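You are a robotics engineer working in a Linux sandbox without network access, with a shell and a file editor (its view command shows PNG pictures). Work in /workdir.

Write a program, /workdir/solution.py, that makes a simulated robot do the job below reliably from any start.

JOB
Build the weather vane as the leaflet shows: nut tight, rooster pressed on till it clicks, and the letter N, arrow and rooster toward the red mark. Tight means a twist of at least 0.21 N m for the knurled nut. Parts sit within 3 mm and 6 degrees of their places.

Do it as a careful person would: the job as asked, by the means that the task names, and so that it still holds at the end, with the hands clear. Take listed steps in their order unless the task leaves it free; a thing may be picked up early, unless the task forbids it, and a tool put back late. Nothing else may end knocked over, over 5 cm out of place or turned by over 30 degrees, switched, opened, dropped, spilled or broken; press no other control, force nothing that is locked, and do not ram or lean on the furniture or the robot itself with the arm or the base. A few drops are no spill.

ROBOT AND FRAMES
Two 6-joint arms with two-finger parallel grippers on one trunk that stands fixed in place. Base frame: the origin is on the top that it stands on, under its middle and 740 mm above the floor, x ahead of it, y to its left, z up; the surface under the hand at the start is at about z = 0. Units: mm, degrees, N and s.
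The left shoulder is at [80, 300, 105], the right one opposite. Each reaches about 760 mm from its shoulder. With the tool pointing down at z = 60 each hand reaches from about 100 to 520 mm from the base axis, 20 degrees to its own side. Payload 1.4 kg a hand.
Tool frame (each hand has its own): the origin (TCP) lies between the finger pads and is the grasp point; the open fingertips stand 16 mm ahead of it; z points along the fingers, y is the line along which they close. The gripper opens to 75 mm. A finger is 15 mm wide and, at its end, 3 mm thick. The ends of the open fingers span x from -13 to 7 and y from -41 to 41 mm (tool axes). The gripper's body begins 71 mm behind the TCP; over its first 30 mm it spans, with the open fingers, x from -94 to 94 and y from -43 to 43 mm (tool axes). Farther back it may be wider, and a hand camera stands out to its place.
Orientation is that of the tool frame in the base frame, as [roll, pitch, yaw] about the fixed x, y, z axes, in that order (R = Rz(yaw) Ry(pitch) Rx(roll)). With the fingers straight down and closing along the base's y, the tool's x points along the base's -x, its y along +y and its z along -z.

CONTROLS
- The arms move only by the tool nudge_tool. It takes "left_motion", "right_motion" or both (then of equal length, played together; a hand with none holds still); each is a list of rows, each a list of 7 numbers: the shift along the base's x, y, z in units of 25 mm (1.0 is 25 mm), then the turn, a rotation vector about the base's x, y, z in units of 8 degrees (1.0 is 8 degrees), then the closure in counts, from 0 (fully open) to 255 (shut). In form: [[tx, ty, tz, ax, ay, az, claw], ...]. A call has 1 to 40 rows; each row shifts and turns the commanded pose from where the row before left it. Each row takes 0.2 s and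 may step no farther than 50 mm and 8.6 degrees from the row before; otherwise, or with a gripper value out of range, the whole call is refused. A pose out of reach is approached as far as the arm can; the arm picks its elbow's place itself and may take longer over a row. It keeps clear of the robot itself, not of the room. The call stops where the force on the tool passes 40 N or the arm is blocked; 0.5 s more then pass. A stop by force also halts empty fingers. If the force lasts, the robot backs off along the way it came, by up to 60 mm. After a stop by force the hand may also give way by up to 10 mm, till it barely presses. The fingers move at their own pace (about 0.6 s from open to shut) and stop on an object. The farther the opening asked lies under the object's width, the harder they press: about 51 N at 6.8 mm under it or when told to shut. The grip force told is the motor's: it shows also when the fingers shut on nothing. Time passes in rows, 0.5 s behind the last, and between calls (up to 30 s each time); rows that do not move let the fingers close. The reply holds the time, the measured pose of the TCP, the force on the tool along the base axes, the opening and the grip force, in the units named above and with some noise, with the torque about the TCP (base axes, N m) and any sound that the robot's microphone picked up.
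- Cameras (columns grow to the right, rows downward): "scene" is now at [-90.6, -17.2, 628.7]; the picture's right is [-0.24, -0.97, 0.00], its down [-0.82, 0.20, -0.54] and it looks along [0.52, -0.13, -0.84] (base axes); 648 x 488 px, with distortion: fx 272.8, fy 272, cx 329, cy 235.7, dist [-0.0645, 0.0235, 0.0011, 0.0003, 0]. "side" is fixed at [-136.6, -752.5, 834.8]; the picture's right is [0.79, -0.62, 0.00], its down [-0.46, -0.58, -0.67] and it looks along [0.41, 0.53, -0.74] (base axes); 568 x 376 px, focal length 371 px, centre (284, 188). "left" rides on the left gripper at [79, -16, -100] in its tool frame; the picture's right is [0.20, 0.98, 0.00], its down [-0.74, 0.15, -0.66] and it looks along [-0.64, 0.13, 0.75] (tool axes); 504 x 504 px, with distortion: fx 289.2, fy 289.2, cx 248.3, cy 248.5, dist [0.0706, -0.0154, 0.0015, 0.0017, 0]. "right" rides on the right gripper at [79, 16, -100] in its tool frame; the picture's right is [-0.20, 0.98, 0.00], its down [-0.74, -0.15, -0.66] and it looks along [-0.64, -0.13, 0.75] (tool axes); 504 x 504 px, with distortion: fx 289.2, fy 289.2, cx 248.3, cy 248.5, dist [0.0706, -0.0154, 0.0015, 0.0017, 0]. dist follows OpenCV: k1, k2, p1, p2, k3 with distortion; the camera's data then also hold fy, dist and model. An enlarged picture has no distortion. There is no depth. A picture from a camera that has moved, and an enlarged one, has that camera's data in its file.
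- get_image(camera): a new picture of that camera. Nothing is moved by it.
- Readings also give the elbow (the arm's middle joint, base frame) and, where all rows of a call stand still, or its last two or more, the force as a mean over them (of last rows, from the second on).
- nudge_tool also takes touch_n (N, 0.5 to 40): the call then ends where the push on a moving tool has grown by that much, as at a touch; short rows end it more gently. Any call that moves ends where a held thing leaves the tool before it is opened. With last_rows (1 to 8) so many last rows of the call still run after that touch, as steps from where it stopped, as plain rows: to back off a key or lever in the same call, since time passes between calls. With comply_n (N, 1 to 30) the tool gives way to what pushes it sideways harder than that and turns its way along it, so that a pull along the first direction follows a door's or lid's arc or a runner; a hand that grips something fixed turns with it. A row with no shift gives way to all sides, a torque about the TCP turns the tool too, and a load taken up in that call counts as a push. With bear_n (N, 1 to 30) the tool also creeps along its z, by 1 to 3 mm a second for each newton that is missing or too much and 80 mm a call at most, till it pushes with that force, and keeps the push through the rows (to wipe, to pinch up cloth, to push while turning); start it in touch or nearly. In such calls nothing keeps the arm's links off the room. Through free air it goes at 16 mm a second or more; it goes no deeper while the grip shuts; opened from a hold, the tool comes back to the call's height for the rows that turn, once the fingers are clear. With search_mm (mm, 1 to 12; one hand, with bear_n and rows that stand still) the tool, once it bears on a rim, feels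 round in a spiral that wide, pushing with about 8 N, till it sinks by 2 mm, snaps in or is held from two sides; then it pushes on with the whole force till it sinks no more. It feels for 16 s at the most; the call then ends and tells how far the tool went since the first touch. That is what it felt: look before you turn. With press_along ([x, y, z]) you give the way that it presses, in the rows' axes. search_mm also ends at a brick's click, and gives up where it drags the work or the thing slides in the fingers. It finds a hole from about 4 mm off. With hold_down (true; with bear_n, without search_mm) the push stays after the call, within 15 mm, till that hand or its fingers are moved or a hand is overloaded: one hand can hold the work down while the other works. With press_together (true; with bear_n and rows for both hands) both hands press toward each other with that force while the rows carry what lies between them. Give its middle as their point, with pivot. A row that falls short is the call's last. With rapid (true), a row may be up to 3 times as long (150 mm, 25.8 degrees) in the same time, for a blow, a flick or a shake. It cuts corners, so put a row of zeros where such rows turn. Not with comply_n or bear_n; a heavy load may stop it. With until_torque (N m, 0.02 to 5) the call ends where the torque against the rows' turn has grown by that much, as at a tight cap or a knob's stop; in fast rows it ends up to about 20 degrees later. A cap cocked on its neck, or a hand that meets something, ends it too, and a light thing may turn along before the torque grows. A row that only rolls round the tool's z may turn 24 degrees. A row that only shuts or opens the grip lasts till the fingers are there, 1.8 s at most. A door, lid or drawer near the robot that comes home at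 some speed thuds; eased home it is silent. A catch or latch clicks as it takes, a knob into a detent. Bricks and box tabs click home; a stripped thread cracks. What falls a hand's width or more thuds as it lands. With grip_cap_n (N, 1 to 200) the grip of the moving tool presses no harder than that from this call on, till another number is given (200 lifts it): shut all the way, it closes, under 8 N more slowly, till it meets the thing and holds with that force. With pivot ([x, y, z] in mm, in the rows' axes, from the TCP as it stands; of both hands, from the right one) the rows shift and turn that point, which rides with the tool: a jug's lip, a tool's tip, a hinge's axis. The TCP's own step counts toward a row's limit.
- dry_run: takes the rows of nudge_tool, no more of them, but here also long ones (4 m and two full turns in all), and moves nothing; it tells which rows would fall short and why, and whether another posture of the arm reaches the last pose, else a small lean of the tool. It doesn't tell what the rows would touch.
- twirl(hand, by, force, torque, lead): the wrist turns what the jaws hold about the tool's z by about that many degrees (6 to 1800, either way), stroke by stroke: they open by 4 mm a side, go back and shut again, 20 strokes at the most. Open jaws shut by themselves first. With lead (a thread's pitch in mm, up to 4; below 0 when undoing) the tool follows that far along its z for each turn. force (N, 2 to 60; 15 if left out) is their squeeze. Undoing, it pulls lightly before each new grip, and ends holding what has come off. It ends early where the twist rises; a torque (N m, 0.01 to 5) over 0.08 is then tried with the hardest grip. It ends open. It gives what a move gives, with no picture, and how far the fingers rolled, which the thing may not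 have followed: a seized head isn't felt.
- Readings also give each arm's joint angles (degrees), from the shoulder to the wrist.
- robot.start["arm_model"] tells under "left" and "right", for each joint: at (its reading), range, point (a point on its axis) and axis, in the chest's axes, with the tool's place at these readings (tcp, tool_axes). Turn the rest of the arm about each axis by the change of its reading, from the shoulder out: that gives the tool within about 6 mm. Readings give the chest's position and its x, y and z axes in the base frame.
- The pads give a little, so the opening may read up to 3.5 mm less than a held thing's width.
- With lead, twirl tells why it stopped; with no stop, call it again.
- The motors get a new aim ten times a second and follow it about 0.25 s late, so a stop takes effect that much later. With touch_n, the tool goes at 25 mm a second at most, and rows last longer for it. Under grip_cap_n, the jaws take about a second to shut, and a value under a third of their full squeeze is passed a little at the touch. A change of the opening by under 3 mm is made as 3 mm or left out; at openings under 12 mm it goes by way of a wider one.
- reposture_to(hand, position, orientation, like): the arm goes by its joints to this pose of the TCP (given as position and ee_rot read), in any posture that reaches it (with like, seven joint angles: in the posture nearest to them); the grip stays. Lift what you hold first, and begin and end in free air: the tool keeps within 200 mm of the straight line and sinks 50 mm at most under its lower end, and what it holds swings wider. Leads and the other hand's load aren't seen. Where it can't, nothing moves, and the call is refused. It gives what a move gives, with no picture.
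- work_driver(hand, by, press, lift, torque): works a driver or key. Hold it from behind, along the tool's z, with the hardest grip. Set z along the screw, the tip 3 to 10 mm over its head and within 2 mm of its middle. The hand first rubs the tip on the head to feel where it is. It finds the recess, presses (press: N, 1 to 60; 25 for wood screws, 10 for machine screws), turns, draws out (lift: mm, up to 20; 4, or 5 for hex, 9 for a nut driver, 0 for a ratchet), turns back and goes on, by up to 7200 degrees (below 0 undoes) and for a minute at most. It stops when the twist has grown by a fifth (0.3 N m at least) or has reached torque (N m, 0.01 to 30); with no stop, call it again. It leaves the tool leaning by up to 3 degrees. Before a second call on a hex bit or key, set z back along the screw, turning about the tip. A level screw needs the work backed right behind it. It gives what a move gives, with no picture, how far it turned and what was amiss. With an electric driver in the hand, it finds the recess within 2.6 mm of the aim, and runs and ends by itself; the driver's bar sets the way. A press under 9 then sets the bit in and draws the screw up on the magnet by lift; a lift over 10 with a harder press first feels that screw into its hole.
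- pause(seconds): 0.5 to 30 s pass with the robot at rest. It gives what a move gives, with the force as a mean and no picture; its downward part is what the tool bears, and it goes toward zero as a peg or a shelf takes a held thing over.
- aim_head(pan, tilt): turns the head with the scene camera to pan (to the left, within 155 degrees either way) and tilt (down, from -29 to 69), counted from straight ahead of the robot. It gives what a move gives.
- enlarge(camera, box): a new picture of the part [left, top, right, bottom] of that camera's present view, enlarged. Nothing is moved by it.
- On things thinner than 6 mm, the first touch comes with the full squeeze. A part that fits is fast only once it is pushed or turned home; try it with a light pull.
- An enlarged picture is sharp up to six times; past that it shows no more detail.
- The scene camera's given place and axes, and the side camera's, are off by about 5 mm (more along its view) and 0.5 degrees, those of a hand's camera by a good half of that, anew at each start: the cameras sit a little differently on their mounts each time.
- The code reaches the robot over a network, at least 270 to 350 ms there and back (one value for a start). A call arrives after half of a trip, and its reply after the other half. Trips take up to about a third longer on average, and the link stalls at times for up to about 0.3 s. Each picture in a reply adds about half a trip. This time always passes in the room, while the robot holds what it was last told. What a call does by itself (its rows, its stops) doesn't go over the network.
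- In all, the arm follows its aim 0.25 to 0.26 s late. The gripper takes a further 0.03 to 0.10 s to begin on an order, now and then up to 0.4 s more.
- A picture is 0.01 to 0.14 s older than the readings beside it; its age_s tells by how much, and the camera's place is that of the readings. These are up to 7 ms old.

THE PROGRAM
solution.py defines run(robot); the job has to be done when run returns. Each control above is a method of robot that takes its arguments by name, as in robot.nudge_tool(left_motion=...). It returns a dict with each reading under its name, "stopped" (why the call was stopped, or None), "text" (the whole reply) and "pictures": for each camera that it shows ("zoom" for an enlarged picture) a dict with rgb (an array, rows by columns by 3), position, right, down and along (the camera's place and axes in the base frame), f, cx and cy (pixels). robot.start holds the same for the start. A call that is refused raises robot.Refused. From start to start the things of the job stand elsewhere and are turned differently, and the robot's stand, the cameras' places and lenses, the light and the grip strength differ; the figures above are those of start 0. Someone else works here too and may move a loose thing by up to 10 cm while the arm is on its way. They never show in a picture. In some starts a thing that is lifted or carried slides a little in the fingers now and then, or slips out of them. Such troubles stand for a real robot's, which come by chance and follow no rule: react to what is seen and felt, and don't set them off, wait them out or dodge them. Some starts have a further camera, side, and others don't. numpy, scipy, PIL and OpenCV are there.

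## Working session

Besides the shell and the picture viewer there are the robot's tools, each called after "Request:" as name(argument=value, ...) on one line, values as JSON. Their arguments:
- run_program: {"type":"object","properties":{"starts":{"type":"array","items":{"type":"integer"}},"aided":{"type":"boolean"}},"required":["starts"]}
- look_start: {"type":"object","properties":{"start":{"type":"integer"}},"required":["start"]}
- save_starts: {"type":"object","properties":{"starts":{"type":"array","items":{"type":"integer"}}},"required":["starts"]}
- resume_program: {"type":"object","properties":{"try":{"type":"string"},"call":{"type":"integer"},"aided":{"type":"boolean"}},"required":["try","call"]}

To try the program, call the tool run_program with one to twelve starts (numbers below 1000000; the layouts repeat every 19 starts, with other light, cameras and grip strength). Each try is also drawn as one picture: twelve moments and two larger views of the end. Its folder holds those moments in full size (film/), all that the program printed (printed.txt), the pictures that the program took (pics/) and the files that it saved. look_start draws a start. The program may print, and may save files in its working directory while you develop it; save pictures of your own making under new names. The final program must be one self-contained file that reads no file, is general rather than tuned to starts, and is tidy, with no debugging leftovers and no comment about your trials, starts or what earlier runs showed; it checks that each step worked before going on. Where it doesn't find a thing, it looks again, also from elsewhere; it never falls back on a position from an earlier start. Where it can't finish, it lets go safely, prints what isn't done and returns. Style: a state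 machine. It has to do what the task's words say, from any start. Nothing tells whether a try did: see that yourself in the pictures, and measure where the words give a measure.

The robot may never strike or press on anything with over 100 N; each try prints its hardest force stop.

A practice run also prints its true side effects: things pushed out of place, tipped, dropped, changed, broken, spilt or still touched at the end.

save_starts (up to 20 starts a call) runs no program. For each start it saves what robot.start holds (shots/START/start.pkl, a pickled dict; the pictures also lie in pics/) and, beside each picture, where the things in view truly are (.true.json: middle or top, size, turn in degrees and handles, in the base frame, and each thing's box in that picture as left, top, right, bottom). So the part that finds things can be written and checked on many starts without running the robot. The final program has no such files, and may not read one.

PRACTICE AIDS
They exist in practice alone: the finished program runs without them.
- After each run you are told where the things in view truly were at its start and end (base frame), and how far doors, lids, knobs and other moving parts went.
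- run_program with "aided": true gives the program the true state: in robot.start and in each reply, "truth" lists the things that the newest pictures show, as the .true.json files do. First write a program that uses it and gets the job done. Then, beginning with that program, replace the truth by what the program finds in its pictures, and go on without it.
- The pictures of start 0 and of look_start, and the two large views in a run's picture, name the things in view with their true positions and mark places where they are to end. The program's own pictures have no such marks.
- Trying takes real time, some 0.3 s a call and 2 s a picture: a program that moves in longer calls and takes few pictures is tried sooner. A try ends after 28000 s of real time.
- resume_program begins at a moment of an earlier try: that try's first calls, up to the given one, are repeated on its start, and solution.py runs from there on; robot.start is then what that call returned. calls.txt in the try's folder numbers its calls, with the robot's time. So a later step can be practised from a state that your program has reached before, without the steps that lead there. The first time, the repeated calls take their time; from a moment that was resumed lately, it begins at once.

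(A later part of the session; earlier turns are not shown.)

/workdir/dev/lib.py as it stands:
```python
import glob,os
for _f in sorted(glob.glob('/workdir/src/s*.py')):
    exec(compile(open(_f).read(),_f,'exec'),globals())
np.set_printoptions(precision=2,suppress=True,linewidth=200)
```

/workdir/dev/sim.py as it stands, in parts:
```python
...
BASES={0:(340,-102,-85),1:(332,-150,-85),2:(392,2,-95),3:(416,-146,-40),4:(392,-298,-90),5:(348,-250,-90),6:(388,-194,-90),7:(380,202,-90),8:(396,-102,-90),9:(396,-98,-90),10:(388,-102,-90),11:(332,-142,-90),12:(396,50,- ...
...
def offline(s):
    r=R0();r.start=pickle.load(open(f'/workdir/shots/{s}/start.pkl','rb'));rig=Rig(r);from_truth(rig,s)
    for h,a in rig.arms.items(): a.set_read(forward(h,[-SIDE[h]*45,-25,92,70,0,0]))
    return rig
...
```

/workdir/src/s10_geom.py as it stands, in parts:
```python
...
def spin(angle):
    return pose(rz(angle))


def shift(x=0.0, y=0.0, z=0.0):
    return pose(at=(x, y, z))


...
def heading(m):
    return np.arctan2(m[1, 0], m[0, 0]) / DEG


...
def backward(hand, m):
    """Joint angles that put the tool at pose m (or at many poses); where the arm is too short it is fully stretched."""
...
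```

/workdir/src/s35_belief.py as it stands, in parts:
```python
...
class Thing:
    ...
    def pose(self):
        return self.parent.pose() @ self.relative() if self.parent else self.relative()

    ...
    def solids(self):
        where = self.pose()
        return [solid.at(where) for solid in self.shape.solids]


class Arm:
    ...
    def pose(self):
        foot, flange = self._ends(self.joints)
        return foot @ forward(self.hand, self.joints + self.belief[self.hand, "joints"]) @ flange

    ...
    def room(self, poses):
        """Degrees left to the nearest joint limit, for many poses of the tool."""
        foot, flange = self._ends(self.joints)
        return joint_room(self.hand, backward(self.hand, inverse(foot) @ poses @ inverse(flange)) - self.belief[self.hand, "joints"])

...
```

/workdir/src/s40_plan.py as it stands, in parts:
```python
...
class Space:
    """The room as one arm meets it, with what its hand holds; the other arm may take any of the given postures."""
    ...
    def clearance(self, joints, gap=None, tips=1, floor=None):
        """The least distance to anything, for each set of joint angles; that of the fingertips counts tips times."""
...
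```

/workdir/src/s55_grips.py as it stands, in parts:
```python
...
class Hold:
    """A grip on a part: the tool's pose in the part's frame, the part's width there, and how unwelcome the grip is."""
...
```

View /workdir/start0/pics/000_scene.png

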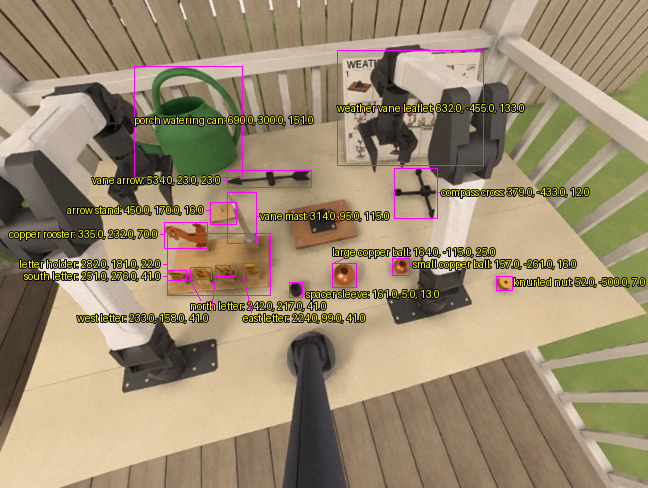

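```bash
cd /workdir && grep -E 'TURN|NUT|range|STROKE' runs/014_start9/log.txt | cut -c1-170 | tail -42; grep -E 'until_torque' runs/014_start9/log.txt | tail -4 | cut -c1-420; grep -E '^F |snap' runs/018_start9/log.txt | head -8| cut -c1-260; grep -E 'rise|SEAT' runs/017_start9/log.txt runs/018_start9/log.txt | cut -c1-200
```

```text
STROKE 7 None [-0.48 0.1 0.71 -0.17 -0.03 -0.14]
STROKE 8 None [-0.48 0.01 -0.31 0.09 -0.11 0.21]
STROKE 9 None [-0.7 0.1 -0.73 -0.01 0.35 -0.16]
STROKE 10 None [-1.17 0.4 -0.78 0.12 -0.02 0.21]
STROKE 11 None [-0.92 -0.37 -0.07 0.17 0.3 0.14]
STROKE 12 None [-0.15 -0.11 1.07 -0.28 -0.31 -0.12]
NUT [ 0.74 0.56 137.37] 0.45782159372574976
STROKE 13 None [-0.32 0.75 -0.69 -0.14 -0.01 0.16]
STROKE 14 None [-0.82 -0.48 -0.21 0.27 0.5 0.34]
STROKE 15 None [-0.4 0.93 -1.04 -0.35 -0.05 -0.04]
STROKE 16 None [-1.55 0.01 0.46 0.18 0.08 0.2 ]
STROKE 17 None [-0.62 -0.03 -0.4 -0.2 -0.19 0.37]
STROKE 18 None [-0.66 0.08 -0.31 -0.07 0.38 -0.21]
NUT [ 0.74 0.52 136.04] 1.3967346155179463
STROKE 19 None [ 0.11 -0.65 -0.34 -0.39 0.01 0.38]
STROKE 20 stopped in row 6 (right hand): the torque grew by the amount asked; the commanded pose is now the measured one [ 3.49 -6.38 -0.04 -0.16 2.01 78.17]
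NUT [ 0.61 0.54 135.42] 1.189247874768665
TURN 82 [ 0.18 0.33 -0.12 0.19 -0.03 0.91] [-0.05 0.26 0.18] [3.71 0.93 2.93] 29.7
TURN 79 [ 0.37 0.64 -0.21 0.23 0.01 1.06] [-0.09 0.27 0.19] [3.36 0.23 1.8 ] 29.7
TURN 76 [ 0.46 1.12 -0.38 0.17 0.06 1.31] [0.11 0.19 0.27] [ 1.05 -0.77 0.9 ] 29.7
TURN 73 [ 0.25 1.02 -0.31 0.25 -0.2 1.61] [0.05 0.41 0.33] [ 4.18 -0.55 3.33] 29.7
TURN 70 [ 0.51 0.8 -0.33 0.23 -0.07 2.12] [0.02 0.36 0.37] [ 4.24 -0.3 3.53] 29.7
TURN 67 [ 0.49 0.75 -0.22 0.2 -0.25 2.17] [0.09 0.41 0.39] [ 4.49 -0.37 3.48] 29.7
TURN 64 [ 0.57 0.69 -0.31 0.15 -0.43 2.22] [0.06 0.45 0.48] [ 4.64 -0.68 3.01] 29.7
TURN 61 [ 1.05 0.7 -0.18 -0.07 -0.71 2.58] [0.12 0.46 0.56] [ 5.17 -0.25 3.08] 29.7
TURN 58 [ 1.6 0.89 -0.25 -0.33 -0.59 2.84] [0.09 0.37 0.58] [ 2.8 -1.13 -0.31] 30.0
TURN 55 [ 2.07 1.31 -0.13 -0.04 -0.72 2.63] [0.12 0.31 0.48] [4.11 0.08 0.73] 30.0
TURN 52 [ 1.9 0.9 -0.13 -0.24 -0.68 2.29] [0.09 0.28 0.4 ] [4.78 0.18 1.49] 30.0
TURN 49 [ 2.31 1.1 -0.02 -0.03 -0.45 1.09] [0.07 0.15 0.19] [3.72 0.9 0.13] 29.7
TURN 46 [ 3.14 1.56 -0.29 0.01 -0.35 1.05] [ 0.12 -0.03 0.14] [ 0.29 -0.97 -3.57] 29.4
TURN 43 [ 3.16 1.34 -0.19 0.09 -0.53 1.3 ] [0.09 0.01 0.2 ] [ 1.62 -0.54 -3.02] 29.4
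TURN 40 [ 3.47 1.4 -0.34 0.04 -0.56 1.85] [-0.01 0.22 0.31] [4.25 0.32 1.46] 29.2
TURN 37 [ 3.22 1.73 -0.17 -0.11 -1.05 2.4 ] [0.15 0.36 0.51] [ 5.33 -0.16 1.39] 29.2
TURN 34 [ 3.49 1.57 -0.06 -0.23 -0.87 3.01] [0.22 0.28 0.62] [ 3.39 -2.16 -3.74] 29.2
TURN 31 [ 3.85 1.31 -0.18 -0.24 -0.86 3.41] [0.17 0.38 0.63] [ 4.79 -0.59 0.13] 29.4
TURN 28 [ 4.22 1.44 -0.09 -0.32 -0.91 3.86] [0.2 0.36 0.75] [ 6.18 -1.18 -0.46] 29.4
TURN 25 [ 4.89 1.66 -0.12 -0.47 -1.1 3.77] [0.29 0.35 0.77] [ 5.1 -1.9 -1.17] 29.7
TURN 22 [ 5.45 1.59 0.15 -0.54 -1.36 3.32] [0.23 0.19 0.67] [ 3.89 -2.25 -3.41] 29.7
TURN 19 [ 6.58 1.25 0.14 -0.33 -1.51 2.48] [0.13 0.03 0.5 ] [ 4.34 -1.14 -4.11] 29.7
TURN 16 [ 6.9 1.41 0.29 -0.03 -1.38 0.9 ] [-0.05 0.06 0.18] [ 3.62 0.01 -2.78] 29.2
TURN 13 [ 6.73 1.24 0.58 -0.03 -1.65 1.31] [0.06 0. 0.28] [ 3.7 -1.16 -4.22] 28.9
NUT [ 0.8 0.65 135.63] 0.784595212544159
#497 t908.1 r n18 d[ -5.5 8.1 0. 4.4 2.3 -104.9] c255 {'until_torque': 0.15} -> p[386.0, -89.9, 216.1] F[-0.5, -1.1, 0.5] M[0.08, 0.08, 0.03] gap30.2/26 
#501 t920.3 r n18 d[ -5.5 8.1 0. 4.4 2.3 -104.9] c255 {'until_torque': 0.15} -> p[386.0, -89.8, 215.7] F[-2.0, -3.6, 0.2] M[0.1, -0.02, 0.05] gap29.7/26 
#506 t933.6 r n18 d[ -5.6 8. -0.3 5.3 0.5 -104.9] c255 {'until_torque': 0.15} -> p[385.3, -87.7, 216.0] F[-0.9, -2.5, 0.6] M[0.13, -0.02, 0.06] gap30.0/27 
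#510 t944.0 r n18 d[ -5.6 8. -0.3 5.3 0.5 -104.9] c255 {'until_torque': 0.15} -> p[389.6, -93.1, 216.8] F[-1.9, -0.8, -3.9] M[0.06, -0.06, -0.05] gap29.7/28 stopped in row 6 (right hand): the torque grew by the amount asked; the commanded pose is now the measured one
F 3 [-1.25 -1.7 -1.17 0.17 0.07 -0.13] [-0.03 0.69 -0.49 3.03 0.26 0.16]
F 6 [-2.65 -1.3 -1.87 0.02 0.45 0.05] [-0.15 0.69 -0.15 5.11 0.23 0.16]
#601 t1111.1 r n5 d[-7.9 -4.8 -7. -1.5 2.4 0. ] c255 -> p[386.5, -96.2, 300.6] F[0.1, 0.27, 5.12] M[0.14, -0.17, 0.02] gap7.3/55 heard: snap
F 9 [-4.25 -1.7 -3.67 -0.28 1.2 0.09] [-0.16 0.53 0.33 6.82 0.17 0.23]
F 12 [-4.85 -2.6 -4.67 -0.48 1.66 0.06] [-0.04 0.47 0.72 8.82 0.11 0.21]
F 15 [-6.35 -2. -5.17 -0.53 1.75 0.16] [-0.27 0.76 0.61 11.36 0.26 0.28]
F 18 [-7.05 -3.2 -5.77 -0.41 1.94 0.08] [-0.06 1.13 0.39 13.93 0.1 0.32]
F 21 [-8.85 -3.6 -7.47 -0.87 2.71 0.27] [-0.11 0.88 1.03 15.46 0.04 0.22]
runs/017_start9/log.txt:rise 7 [-0.08 0.54 -0.33 -0.11 -0.07 -0.08]
runs/017_start9/log.txt:rise 2 [ 0.03 0.36 0.05 -0.11 -0.08 -0.08]
runs/017_start9/log.txt:rise -1 [ 0.19 0.53 1.34 0.14 -0.51 -0.07]
runs/017_start9/log.txt:SEAT [ 0.07 0.38 1.21 0.41 0.04 -0.14]
```

```bash
cd /workdir && grep -h -o -E 'stopped[^|]*|[^|]*joints allow[^|]*|[^|]*short[^|]*' runs/*/log.txt runs/*/calls.txt 2>/dev/null | sed 's/[0-9.-]\+/N/g' | sort | uniq -c | sort -rn | head -20; ls runs/020_start21; head -5 runs/020_start21/calls.txt | cut -c1-200; cd dev && timeout 500 python3 sim.py
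```

```text
      6 stopped in row N (right hand): the force on the tool passed its limit at N N (the readings are from after the stop); the commanded pose is now the measured one
      3 #N tN r nN d[N N N N N N] cN  N> p[N, N, N] F[N, N, N] M[N, N, N] gapN/N right joints allow a turn about the tool's z of: [N, N]
      2 stopped in row N (right hand): the held thing left the tool; the commanded pose is now the measured one
      1 stopped in row N (right hand): the torque grew by the amount asked; the commanded pose is now the measured one [ N N N N N N]
      1 stopped in row N (right hand): the torque grew by the amount asked; the commanded pose is now the measured one
      1 stopped in row N (right hand): the held thing left the tool; the commanded pose is now the measured one [N N N N N N]
      1 stopped in row N (right hand): the arm was blocked; the commanded pose is now the measured one
      1 #N tN r nN d[N N N N N  N ] cN  N> p[N, N, N] F[N, N, N] M[N, N, N] gapN/N right joints allow a turn about the tool's z of: [N, N]
      1 #N tN r nN d[N N N N  N  N] cN  N> p[N, N, N] F[N, N, N] M[N, N, N] gapN/N right joints allow a turn about the tool's z of: [N, N]
      1 #N tN r nN d[N N N  N N  N] cN  N> p[N, N, N] F[N, N, N] M[N, N, N] gapN/N right joints allow a turn about the tool's z of: [N, N]
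      1 #N tN r nN d[N N N  N  N  N ] cN  N> p[N, N, N] F[N, N, N] M[N, N, N] gapN/N right joints allow a turn about the tool's z of: [N, N]
      1 #N tN r nN d[N N  N N  N   N ] cN  N> p[N, N, N] F[N, N, N] M[N, N, N] gapN/N right joints allow a turn about the tool's z of: [N, N]
      1 #N tN r nN d[N N  N N   N  N] cN  N> p[N, N, N] F[N, N, N] M[N, N, N] gapN/N right joints allow a turn about the tool's z of: [N, N]
      1 #N tN r nN d[N N  N  N N  N] cN  N> p[N, N, N] F[N, N, N] M[N, N, N] gapN/N right joints allow a turn about the tool's z of: [N, N]
      1 #N tN r nN d[N N  N   N  N  N] cN  N> p[N, N, N] F[N, N, N] M[N, N, N] gapN/N right joints allow a turn about the tool's z of: [N, N]
      1 #N tN r nN d[N N   N  N  N  N] cN  N> p[N, N, N] F[N, N, N] M[N, N, N] gapN/N right joints allow a turn about the tool's z of: [N, N]
      1 #N tN r nN d[N N   N   N N  N] cN  N> p[N, N, N] F[N, N, N] M[N, N, N] gapN/N right joints allow a turn about the tool's z of: [N, N]
      1 #N tN r nN d[N  N N  N   N  N] cN  N> p[N, N, N] F[N, N, N] M[N, N, N] gapN/N right joints allow a turn about the tool's z of: [N, N]
      1 #N tN r nN d[N  N  N N  N  N] cN  N> p[N, N, N] F[N, N, N] M[N, N, N] gapN/N right joints allow a turn about the tool's z of: [N, N]
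      1 #N tN r nN d[N  N  N   N   N   N ] cN  N> p[N, N, N] F[N, N, N] M[N, N, N] gapN/N right joints allow a turn about the tool's z of: [N, N]
calls.txt
ck_survey.pkl
film
film.png
log.txt
m
ov
pics
printed.txt
solution.py
1 3.1 s nudge_tool
2 6.3 s nudge_tool
3 8.9 s nudge_tool
4 11.5 s nudge_tool
5 12.9 s aim_head
0 mas:R54/0.2 sle:R46/1.6 lar:L46/1.4 cro:R42/0.4 S:L24/1.9 N:R28/0.1>Re36/0.7 W:R32/0.1 E:Re36/1.6 sma:L46/0.6 nut:R30/0.7 arr:L54/2.0@90 roo:R46/1.3@315 13.2s
1 mas:L54/0.3 sle:R46/1.6 lar:R46/1.4 cro:R38/0.4 S:L32/0.5 N:Re56/1.5 W:R32/0.1 E:L32/0.2>R32/0.5 sma:R34/0.4 nut:R2/0.5>R30/0.7 arr:R38/1.4 roo:L62/1.3 15.5s
2 mas:L54/0.2 sle:L46/1.6 lar:R38/3.2 cro:R46/0.7 S:Le32/1.0 N:Le44/1.5 W:R44/0.4 E:L32/1.0 sma:R38/0.3 nut:R34/1.0 arr:L46/1.6 roo:L46/2.7@240 15.4s
3 mas:R54/0.1 sle:R46/2.0 lar:R50/1.6 cro:R38/0.4 S:L48/0.6 N:Re36/1.5 W:R32/0.5 E:R24/1.4 sma:R34/0.2 nut:R34/0.7 arr:R38/2.2@270 roo:R46/2.3@255 10.3s
4 mas:R54/0.0 sle:R46/1.6 lar:R46/1.6 cro:R34/0.3 S:Re32/1.0 N:Re52/1.4 W:R24/0.9 E:R24/0.9 sma:R34/0.3 nut:R30/0.6 arr:R38/0.2 roo:R46/2.1@285 9.9s
5 mas:R54/0.2 sle:R46/2.1 lar:R46/1.4 cro:R38/0.4 S:L48/0.8 N:Re32/1.7 W:R32/0.1 E:L28/0.2>R32/0.4 sma:R34/0.2 nut:R30/0.9 arr:NONE roo:R46/1.7@285 10.0s
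6 mas:R54/0.2 sle:R46/1.6 lar:R46/1.4 cro:R38/0.3 S:Re32/1.1 N:Re48/1.5 W:R32/0.2 E:L28/0.1>R28/0.4 sma:R46/0.9 nut:R30/0.7 arr:R54/0.5 roo:R46/1.6@300 6.7s
7 mas:R72/0.3 sle:L46/1.8 lar:L46/1.9 cro:L38/0.4 S:Le32/1.3 N:Le32/1.8 W:L32/0.2 E:Le24/0.8>L28/0.4 sma:L34/0.2 nut:L30/0.6 arr:L42/0.1 roo:L46/2.0@270 11.3s
8 mas:R54/0.3 sle:R46/1.6 lar:R46/2.0 cro:R38/0.6 S:L36/1.4 N:Re56/1.5 W:R32/0.2 E:Re40/1.0 sma:R-6/0.8>R34/0.2 nut:R34/0.8 arr:R42/1.8@330 roo:R50/1.5@330 9.7s
9 mas:R54/0.3 sle:R46/1.6 lar:R46/1.4 cro:R38/0.6 S:L40/0.7 N:Re56/1.5 W:R32/0.2 E:Re40/0.9 sma:R34/0.2 nut:R34/0.7 arr:R42/2.3@240 roo:R46/1.6@315 10.5s
10 mas:R54/0.3 sle:R46/1.6 lar:R46/1.4 cro:R42/0.5 S:L40/0.9 N:Re56/1.5 W:R32/0.2 E:Re36/0.9 sma:R34/0.2 nut:R34/0.9 arr:R38/2.8@225 roo:R46/1.6@315 14.3s
11 mas:R54/0.2 sle:R46/1.6 lar:L50/1.6 cro:R42/0.4 S:R36/1.4 N:R28/0.1>Re32/0.6 W:R32/0.1 E:Re32/2.4 sma:R34/0.2 nut:R30/1.4 arr:R46/0.2 roo:R46/1.3@315 7.6s
12 mas:L54/0.3 sle:L46/1.6 lar:L46/1.4 cro:L46/0.5 S:Le20/1.7 N:L32/2.8 W:L36/0.7 E:L32/0.5 sma:R42/0.5 nut:R42/1.3 arr:L46/0.5 roo:L38/5.4@240 11.3s
13 mas:R54/0.3 sle:R46/1.6 lar:R46/1.4 cro:R34/1.5 S:Le36/1.1 N:Re56/1.5 W:R32/0.2 E:Re36/0.8 sma:R34/0.4 nut:R34/0.7 arr:L42/0.8>R38/1.7@330 roo:L54/2.5@30 7.5s
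14 mas:L54/0.2 sle:L46/1.6 lar:R46/1.4 cro:R46/0.5 S:Le32/1.0 N:L20/0.5>R52/0.8 W:R44/0.5 E:L32/1.4 sma:L38/0.2 nut:R34/0.9 arr:L54/0.5 roo:L46/3.0@240 8.4s
15 mas:L54/0.3 sle:L46/1.8 lar:L46/1.4 cro:R46/0.8 S:Le24/1.7 N:Le44/2.5 W:L44/0.9 E:L36/0.7 sma:R38/0.2 nut:L38/1.0 arr:L46/1.1@345 roo:NONE 10.8s
16 mas:L54/0.2 sle:R46/1.6 lar:L46/1.4 cro:R46/0.8 S:Le32/1.0 N:L4/0.8>Re36/0.4 W:R44/0.4 E:L36/0.9 sma:R38/0.2 nut:R34/0.9 arr:L46/2.1@105 roo:L46/3.8@240 7.8s
17 mas:R54/0.2 sle:L46/1.6 lar:R46/1.4 cro:R42/0.4 S:L4/0.8>L40/0.3 N:R32/0.4>Re32/0.5 W:R32/0.1 E:Re36/1.4 sma:R34/0.2 nut:R34/0.7 arr:L54/1.9@330 roo:R46/1.3@315 9.8s
18 mas:R54/0.1 sle:R46/1.7 lar:R46/1.6 cro:R38/0.4 S:R32/1.9 N:R28/0.1>Re32/0.7 W:R32/0.1 E:L28/0.4>R28/0.4 sma:R34/0.2 nut:R30/0.8 arr:R54/0.7 roo:R46/1.4@300 8.6s
```

```bash
cd /workdir && grep -l 'held thing left' runs/*/log.txt; grep -B3 -A2 'held thing left' runs/00*/log.txt | cut -c1-230 | head -14; cd dev && cat > q1.py <<'E'
from sim import *
import sys
for s in map(int,sys.argv[1:]):
    rig=offline(s)
    for p in PARTS.values():
        if p.name!='rooster': rig.things[p.name].put(rig.things[p.host],p.seat,ON_TABLE)
    th=rig.things['rooster'];print(s,'rooster',th.pose()[:3,3],round(heading(th.pose())),'base',BASES[s])
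    for h,arm in rig.arms.items():
        sp=Space(h,32,rig.solids(th,rig.things['arrow']))
        for yaw in (0,180):
            o=''
            for tilt in range(-70,81,10):
                H=Hold('rooster',(0,0,40),yaw,tilt,4,8,24,0)
                g=th.pose()@H.tool;w=np.array([g@shift(z=-50),g,shift(z=22)@g]);r=arm.room(w).min();q=backward(h,w)
                c=sp.clearance(q,32,4).min()
                G=np.array([rig.things['arrow'].pose()@shift(z=46)@spin(t)@H.tool for t in ANY_TURN]);r2=np.minimum(arm.room(G),arm.room(shift(z=22)@G)).max()
                if r>-25: o+=' %d:%d/%d/%d'%(tilt,r,c,r2)
            print('  ',h[0],yaw,o)
E
python3 q1.py 15 12 14 16 2
```

```text
runs/013_start9/log.txt
runs/019_start9/log.txt
15 rooster [356.35 371.46  26.  ] -72 base (396, 2, -90)
   r 0  -50:-22/-16/-3 -40:-19/0/-3 -30:-16/3/-20 -20:-16/-3/-24 -10:-16/-12/-30 0:-17/-19/-31 10:-20/-40/-24 20:-23/-63/-17
   r 180  -20:-19/-56/-24 -10:-14/-62/-30 0:-14/-54/-31 10:-14/-41/-24 20:-14/-28/-17 30:-14/-21/-14 40:-14/10/-14 50:-14/7/26 60:-14/6/47 70:-14/-20/64 80:-14/-33/63
   l 0  -70:-19/-29/6 -60:-11/-16/5 -50:-4/4/-2 -40:1/14/-3 -30:5/30/-21 -20:9/47/-25 -10:11/54/-30 0:13/55/-31 10:13/56/-24 20:12/56/-17 30:9/55/-14 40:5/53/-14 50:-2/50/27 60:-15/32/47
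   l 180  -70:-10/-1/6 -60:-2/14/5 -50:3/31/-2 -40:7/43/-3 -30:10/48/-21 -20:12/53/-25 -10:13/55/-30 0:13/56/-31 10:11/56/-24 20:8/55/-17 30:4/53/-14 40:-1/35/-14 50:-12/12/27 60:-23/-9/47
12 rooster [333.27 394.93  26.  ] -71 base (396, 50, -90)
   r 0  -50:-24/-18/-10 -40:-20/-5/-10 -30:-18/-3/-18 -20:-17/-21/-23 -10:-18/-28/-28 0:-19/-23/-29 10:-21/-49/-22 20:-24/-72/-15
   r 180  -20:-19/-63/-23 -10:-14/-71/-28 0:-14/-63/-29 10:-14/-50/-22 20:-14/-29/-15 30:-14/-38/-14 40:-14/-7/-14 50:-14/-1/11 60:-14/4/39 70:-14/-23/57 80:-14/-42/68
   l 0  -70:-13/-29/-5 -60:-5/-16/2 -50:0/4/5 -40:5/14/-5 -30:8/30/-14 -20:11/47/-28 -10:13/56/-33 0:13/56/-33 10:12/57/-27 20:10/56/-20 30:7/56/-14 40:1/53/6 50:-9/50/28 60:-21/32/46
   l 180  -70:-13/-4/-5 -60:-6/14/2 -50:0/31/5 -40:4/43/-5 -30:8/48/-14 -20:11/53/-28 -10:13/56/-33 0:13/56/-33 10:12/57/-27 20:10/56/-20 30:7/56/-14 40:1/35/6 50:-8/12/28 60:-21/-9/46
14 rooster [368.52 356.25  26.  ] -98 base (396, -10, -90)
   r 0 
   r 180  -20:-22/-61/-25 -10:-14/-66/-31 0:-14/-54/-32 10:-14/-34/-25 20:-14/-26/-18 30:-14/-1/-14 40:-14/9/-14 50:-14/27/27 60:-14/-8/47 70:1/-17/65 80:24/-21/62
   l 0  -70:5/-29/11 -60:12/-16/6 -50:16/4/-6 -40:18/14/-4 -30:19/30/-20 -20:18/47/-24 -10:16/56/-30 0:13/56/-31 10:8/55/-24 20:2/53/-17 30:-5/49/-14 40:-14/47/-14 50:-23/45/24
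   l 180  -50:-17/31/-6 -40:-9/43/-4 -30:-3/45/-20 -20:2/47/-24 -10:8/50/-30 0:12/53/-31 10:15/55/-24 20:17/56/-17 30:18/56/-14 40:17/35/-14 50:13/12/24 60:2/-9/47 70:-14/-17/63
16 rooster [355.56 329.58  26.  ] -93 base (384, 2, -90)
   r 0 
   r 180  -20:-22/-44/-25 -10:-15/-47/-31 0:-14/-32/-32 10:-14/-20/-25 20:-14/-15/-18 30:-14/4/-14 40:-14/32/-14 50:-14/12/27 60:-14/-9/47 70:23/-17/65 80:38/-21/62
   l 0  -70:-5/-34/9 -60:1/-41/8 -50:7/-25/-3 -40:11/-2/-3 -30:13/30/-16 -20:14/47/-25 -10:14/56/-31 0:13/56/-32 10:11/56/-25 20:7/56/-18 30:2/53/-14 40:-6/50/-14 50:-16/47/27
   l 180  -70:-22/-6/9 -60:-14/14/8 -50:-7/31/-3 -40:-1/43/-3 -30:3/48/-16 -20:7/51/-25 -10:11/54/-31 0:13/55/-32 10:14/56/-25 20:13/56/-18 30:12/56/-14 40:8/35/-14 50:1/12/27 60:-12/-9/47
2 rooster [377.   348.43  26.  ] -100 base (392, 2, -95)
   r 0 
   r 180  -20:-22/-60/-25 -10:-14/-65/-31 0:-14/-51/-31 10:-14/-31/-24 20:-14/-25/-17 30:-14/-14/-14 40:-14/12/-14 50:-14/24/27 60:-14/-10/47 70:7/-17/65 80:27/-21/63
   l 0  -70:5/-29/-7 -60:13/-16/0 -50:17/-7/2 -40:19/14/-9 -30:19/30/-15 -20:18/47/-26 -10:16/55/-31 0:13/55/-32 10:8/54/-25 20:2/52/-18 30:-5/49/-14 40:-14/46/-14 50:-23/44/27
   l 180  -50:-18/31/2 -40:-11/43/-9 -30:-4/45/-15 -20:2/47/-26 -10:7/50/-31 0:11/52/-32 10:15/54/-25 20:17/55/-18 30:18/56/-14 40:17/35/-14 50:14/12/27 60:4/-9/46 70:-12/-17/65
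```

```bash
cd /workdir/dev && cat > q2.py <<'E'
from sim import *
import sys
for s in map(int,sys.argv[1:]):
    rig=offline(s)
    for p in PARTS.values():
        if p.name not in('rooster','arrow'): rig.things[p.name].put(rig.things[p.host],p.seat,ON_TABLE)
    th=rig.things['arrow'];print(s,'arrow',th.pose()[:3,3],round(heading(th.pose())),'base',BASES[s],{n:(rig.things[n].pose()[:2,3].round(),round(heading(rig.things[n].pose()))) for n in('can','leaflet','stand')})
    for h,arm in rig.arms.items():
        sp=Space(h,45,rig.solids(th))
        for z,yaw in ((39,90),(39,270),(22,0),(22,180)):
            o=''
            for tilt in range(-30,71,10):
                H=Hold('arrow',(0,0,z),yaw,tilt,9,22,24,0)
                g=th.pose()@H.tool;w=np.array([g@shift(z=-50),g,shift(z=22)@g]);r=arm.room(w).min();q=backward(h,w)
                c=sp.clearance(q,45,4).min()
                G=np.array([rig.things['mast'].pose()@shift(z=150)@spin(t)@H.tool for t in ANY_TURN]);r2=np.minimum(arm.room(G),arm.room(shift(z=36)@G)).max()
                if r>-10: o+=' %d:%d/%d/%d%s'%(tilt,r,c,r2,'' if H.fits else 'x')
            print('  ',h[0],yaw,o)
E
python3 q2.py 5 10; grep -n 'def truth0' -A6 devrob.py; grep -B3 -A2 'held thing left' ../runs/013*/log.txt | cut -c1-230 | head
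```

```text
5 arrow [535.12  65.7    0.  ] -91 base (348, -250, -90) {'can': (array([696.,  80.]), -85), 'leaflet': (array([ 578., -467.]), -86), 'stand': (array([450.,  20.]), -90)}
   r 90  40:-6/-2/18 50:28/-11/30 60:45/-16/43 70:38/-16/47
   r 270 
   r 0  -30:-3/-10/-2
   r 180  50:10/0/34x 60:30/-9/47 70:26/-32/44x
   l 90  20:-1/12/-14 30:32/21/-14 40:51/1/-14 50:62/-8/-14 60:57/-12/-14 70:48/-20/24
   l 270 
   l 0  30:-2/-14/-14 40:16/-19/-14 50:24/-22/-14 60:28/-23/-14 70:18/-32/30
   l 180  -30:14/-27/-14 -20:8/-24/-14
10 arrow [514.17  -1.07   0.  ] 65 base (388, -102, -90) {'can': (array([746., 230.]), -85), 'leaflet': (array([ 628., -419.]), -88), 'stand': (array([500., 170.]), -90)}
   r 90  -30:6/11/-2 -20:5/8/-12
   r 270  40:14/12/20 50:29/-10/36 60:30/-26/52 70:20/-22/54
   r 0  30:25/-9/7 40:45/-16/24 50:57/-33/40 60:50/-33/56 70:44/-34/50
   r 180 
   l 90 
   l 270  30:28/30/-14 40:50/18/-14 50:66/3/14 60:56/-2/41 70:45/-20/59
   l 0 
   l 180 
83:def truth0(s):
84-    import glob
85-    T={}
86-    for f in glob.glob(f'/workdir/shots/{s%19}/pics/*.true.json'):
87-        d=json.load(open(f))
88-        for t in d['things']:
89-            if t['name'] in TN: T[TN[t['name']]]=t
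#511 t940.1 r n1 d[0. 0. 0. 0. 0. 0.] c105 -> p[385.2, -88.2, 214.6] F[1.33, 0.84, 0.86] M[-0.03, 0.02, 0.03] gap44.3/0 
#512 t944.1 r n16 d[ 5.1 -6. 2.2 -4.9 0.4 104.6] c105 -> p[388.8, -91.1, 216.4] F[1.2, 0.2, 1.2] M[0.01, 0.0, 0.0] gap44.3/0 
#513 t946.4 r n1 d[0. 0. 0. 0. 0. 0.] c255 {'grip_cap_n': 14} -> p[390.4, -92.2, 215.5] F[0.41, 0.37, 0.58] M[0.02, -0.03, -0.03] gap30.0/15 
#514 t952.4 r n18 d[ -6. 8. -1.4 5.4 0.1 -104.9] c255 {'until_torque': 0.3} -> p[401.8, -88.2, 225.0] F[3.8, 1.7, 3.0] M[-0.01, 0.0, -0.04] gap2.4/23 stopped in row 14 (right hand): the held thing left the tool; the commanded pose
STROKE 20 stopped in row 14 (right hand): the held thing left the tool; the commanded pose is now the measured one [17.22 -1.85 7.76 -0.95 -3.63 21.02]
 @515 mast found 0.95 n21 off[ 0.9 0.1 0.1 -0.1 -0.1 1. ] sd[0.6 1.1 1.3 0.8 0.3 0.7] cpu0.1
 @515 small ball found 0.86 n118 off[-0.6 -0. -0.7 -2.5 0.2 1. ] sd[4.1 1.3 4.4 1.7 6.6 1.2] cpu0.0
```

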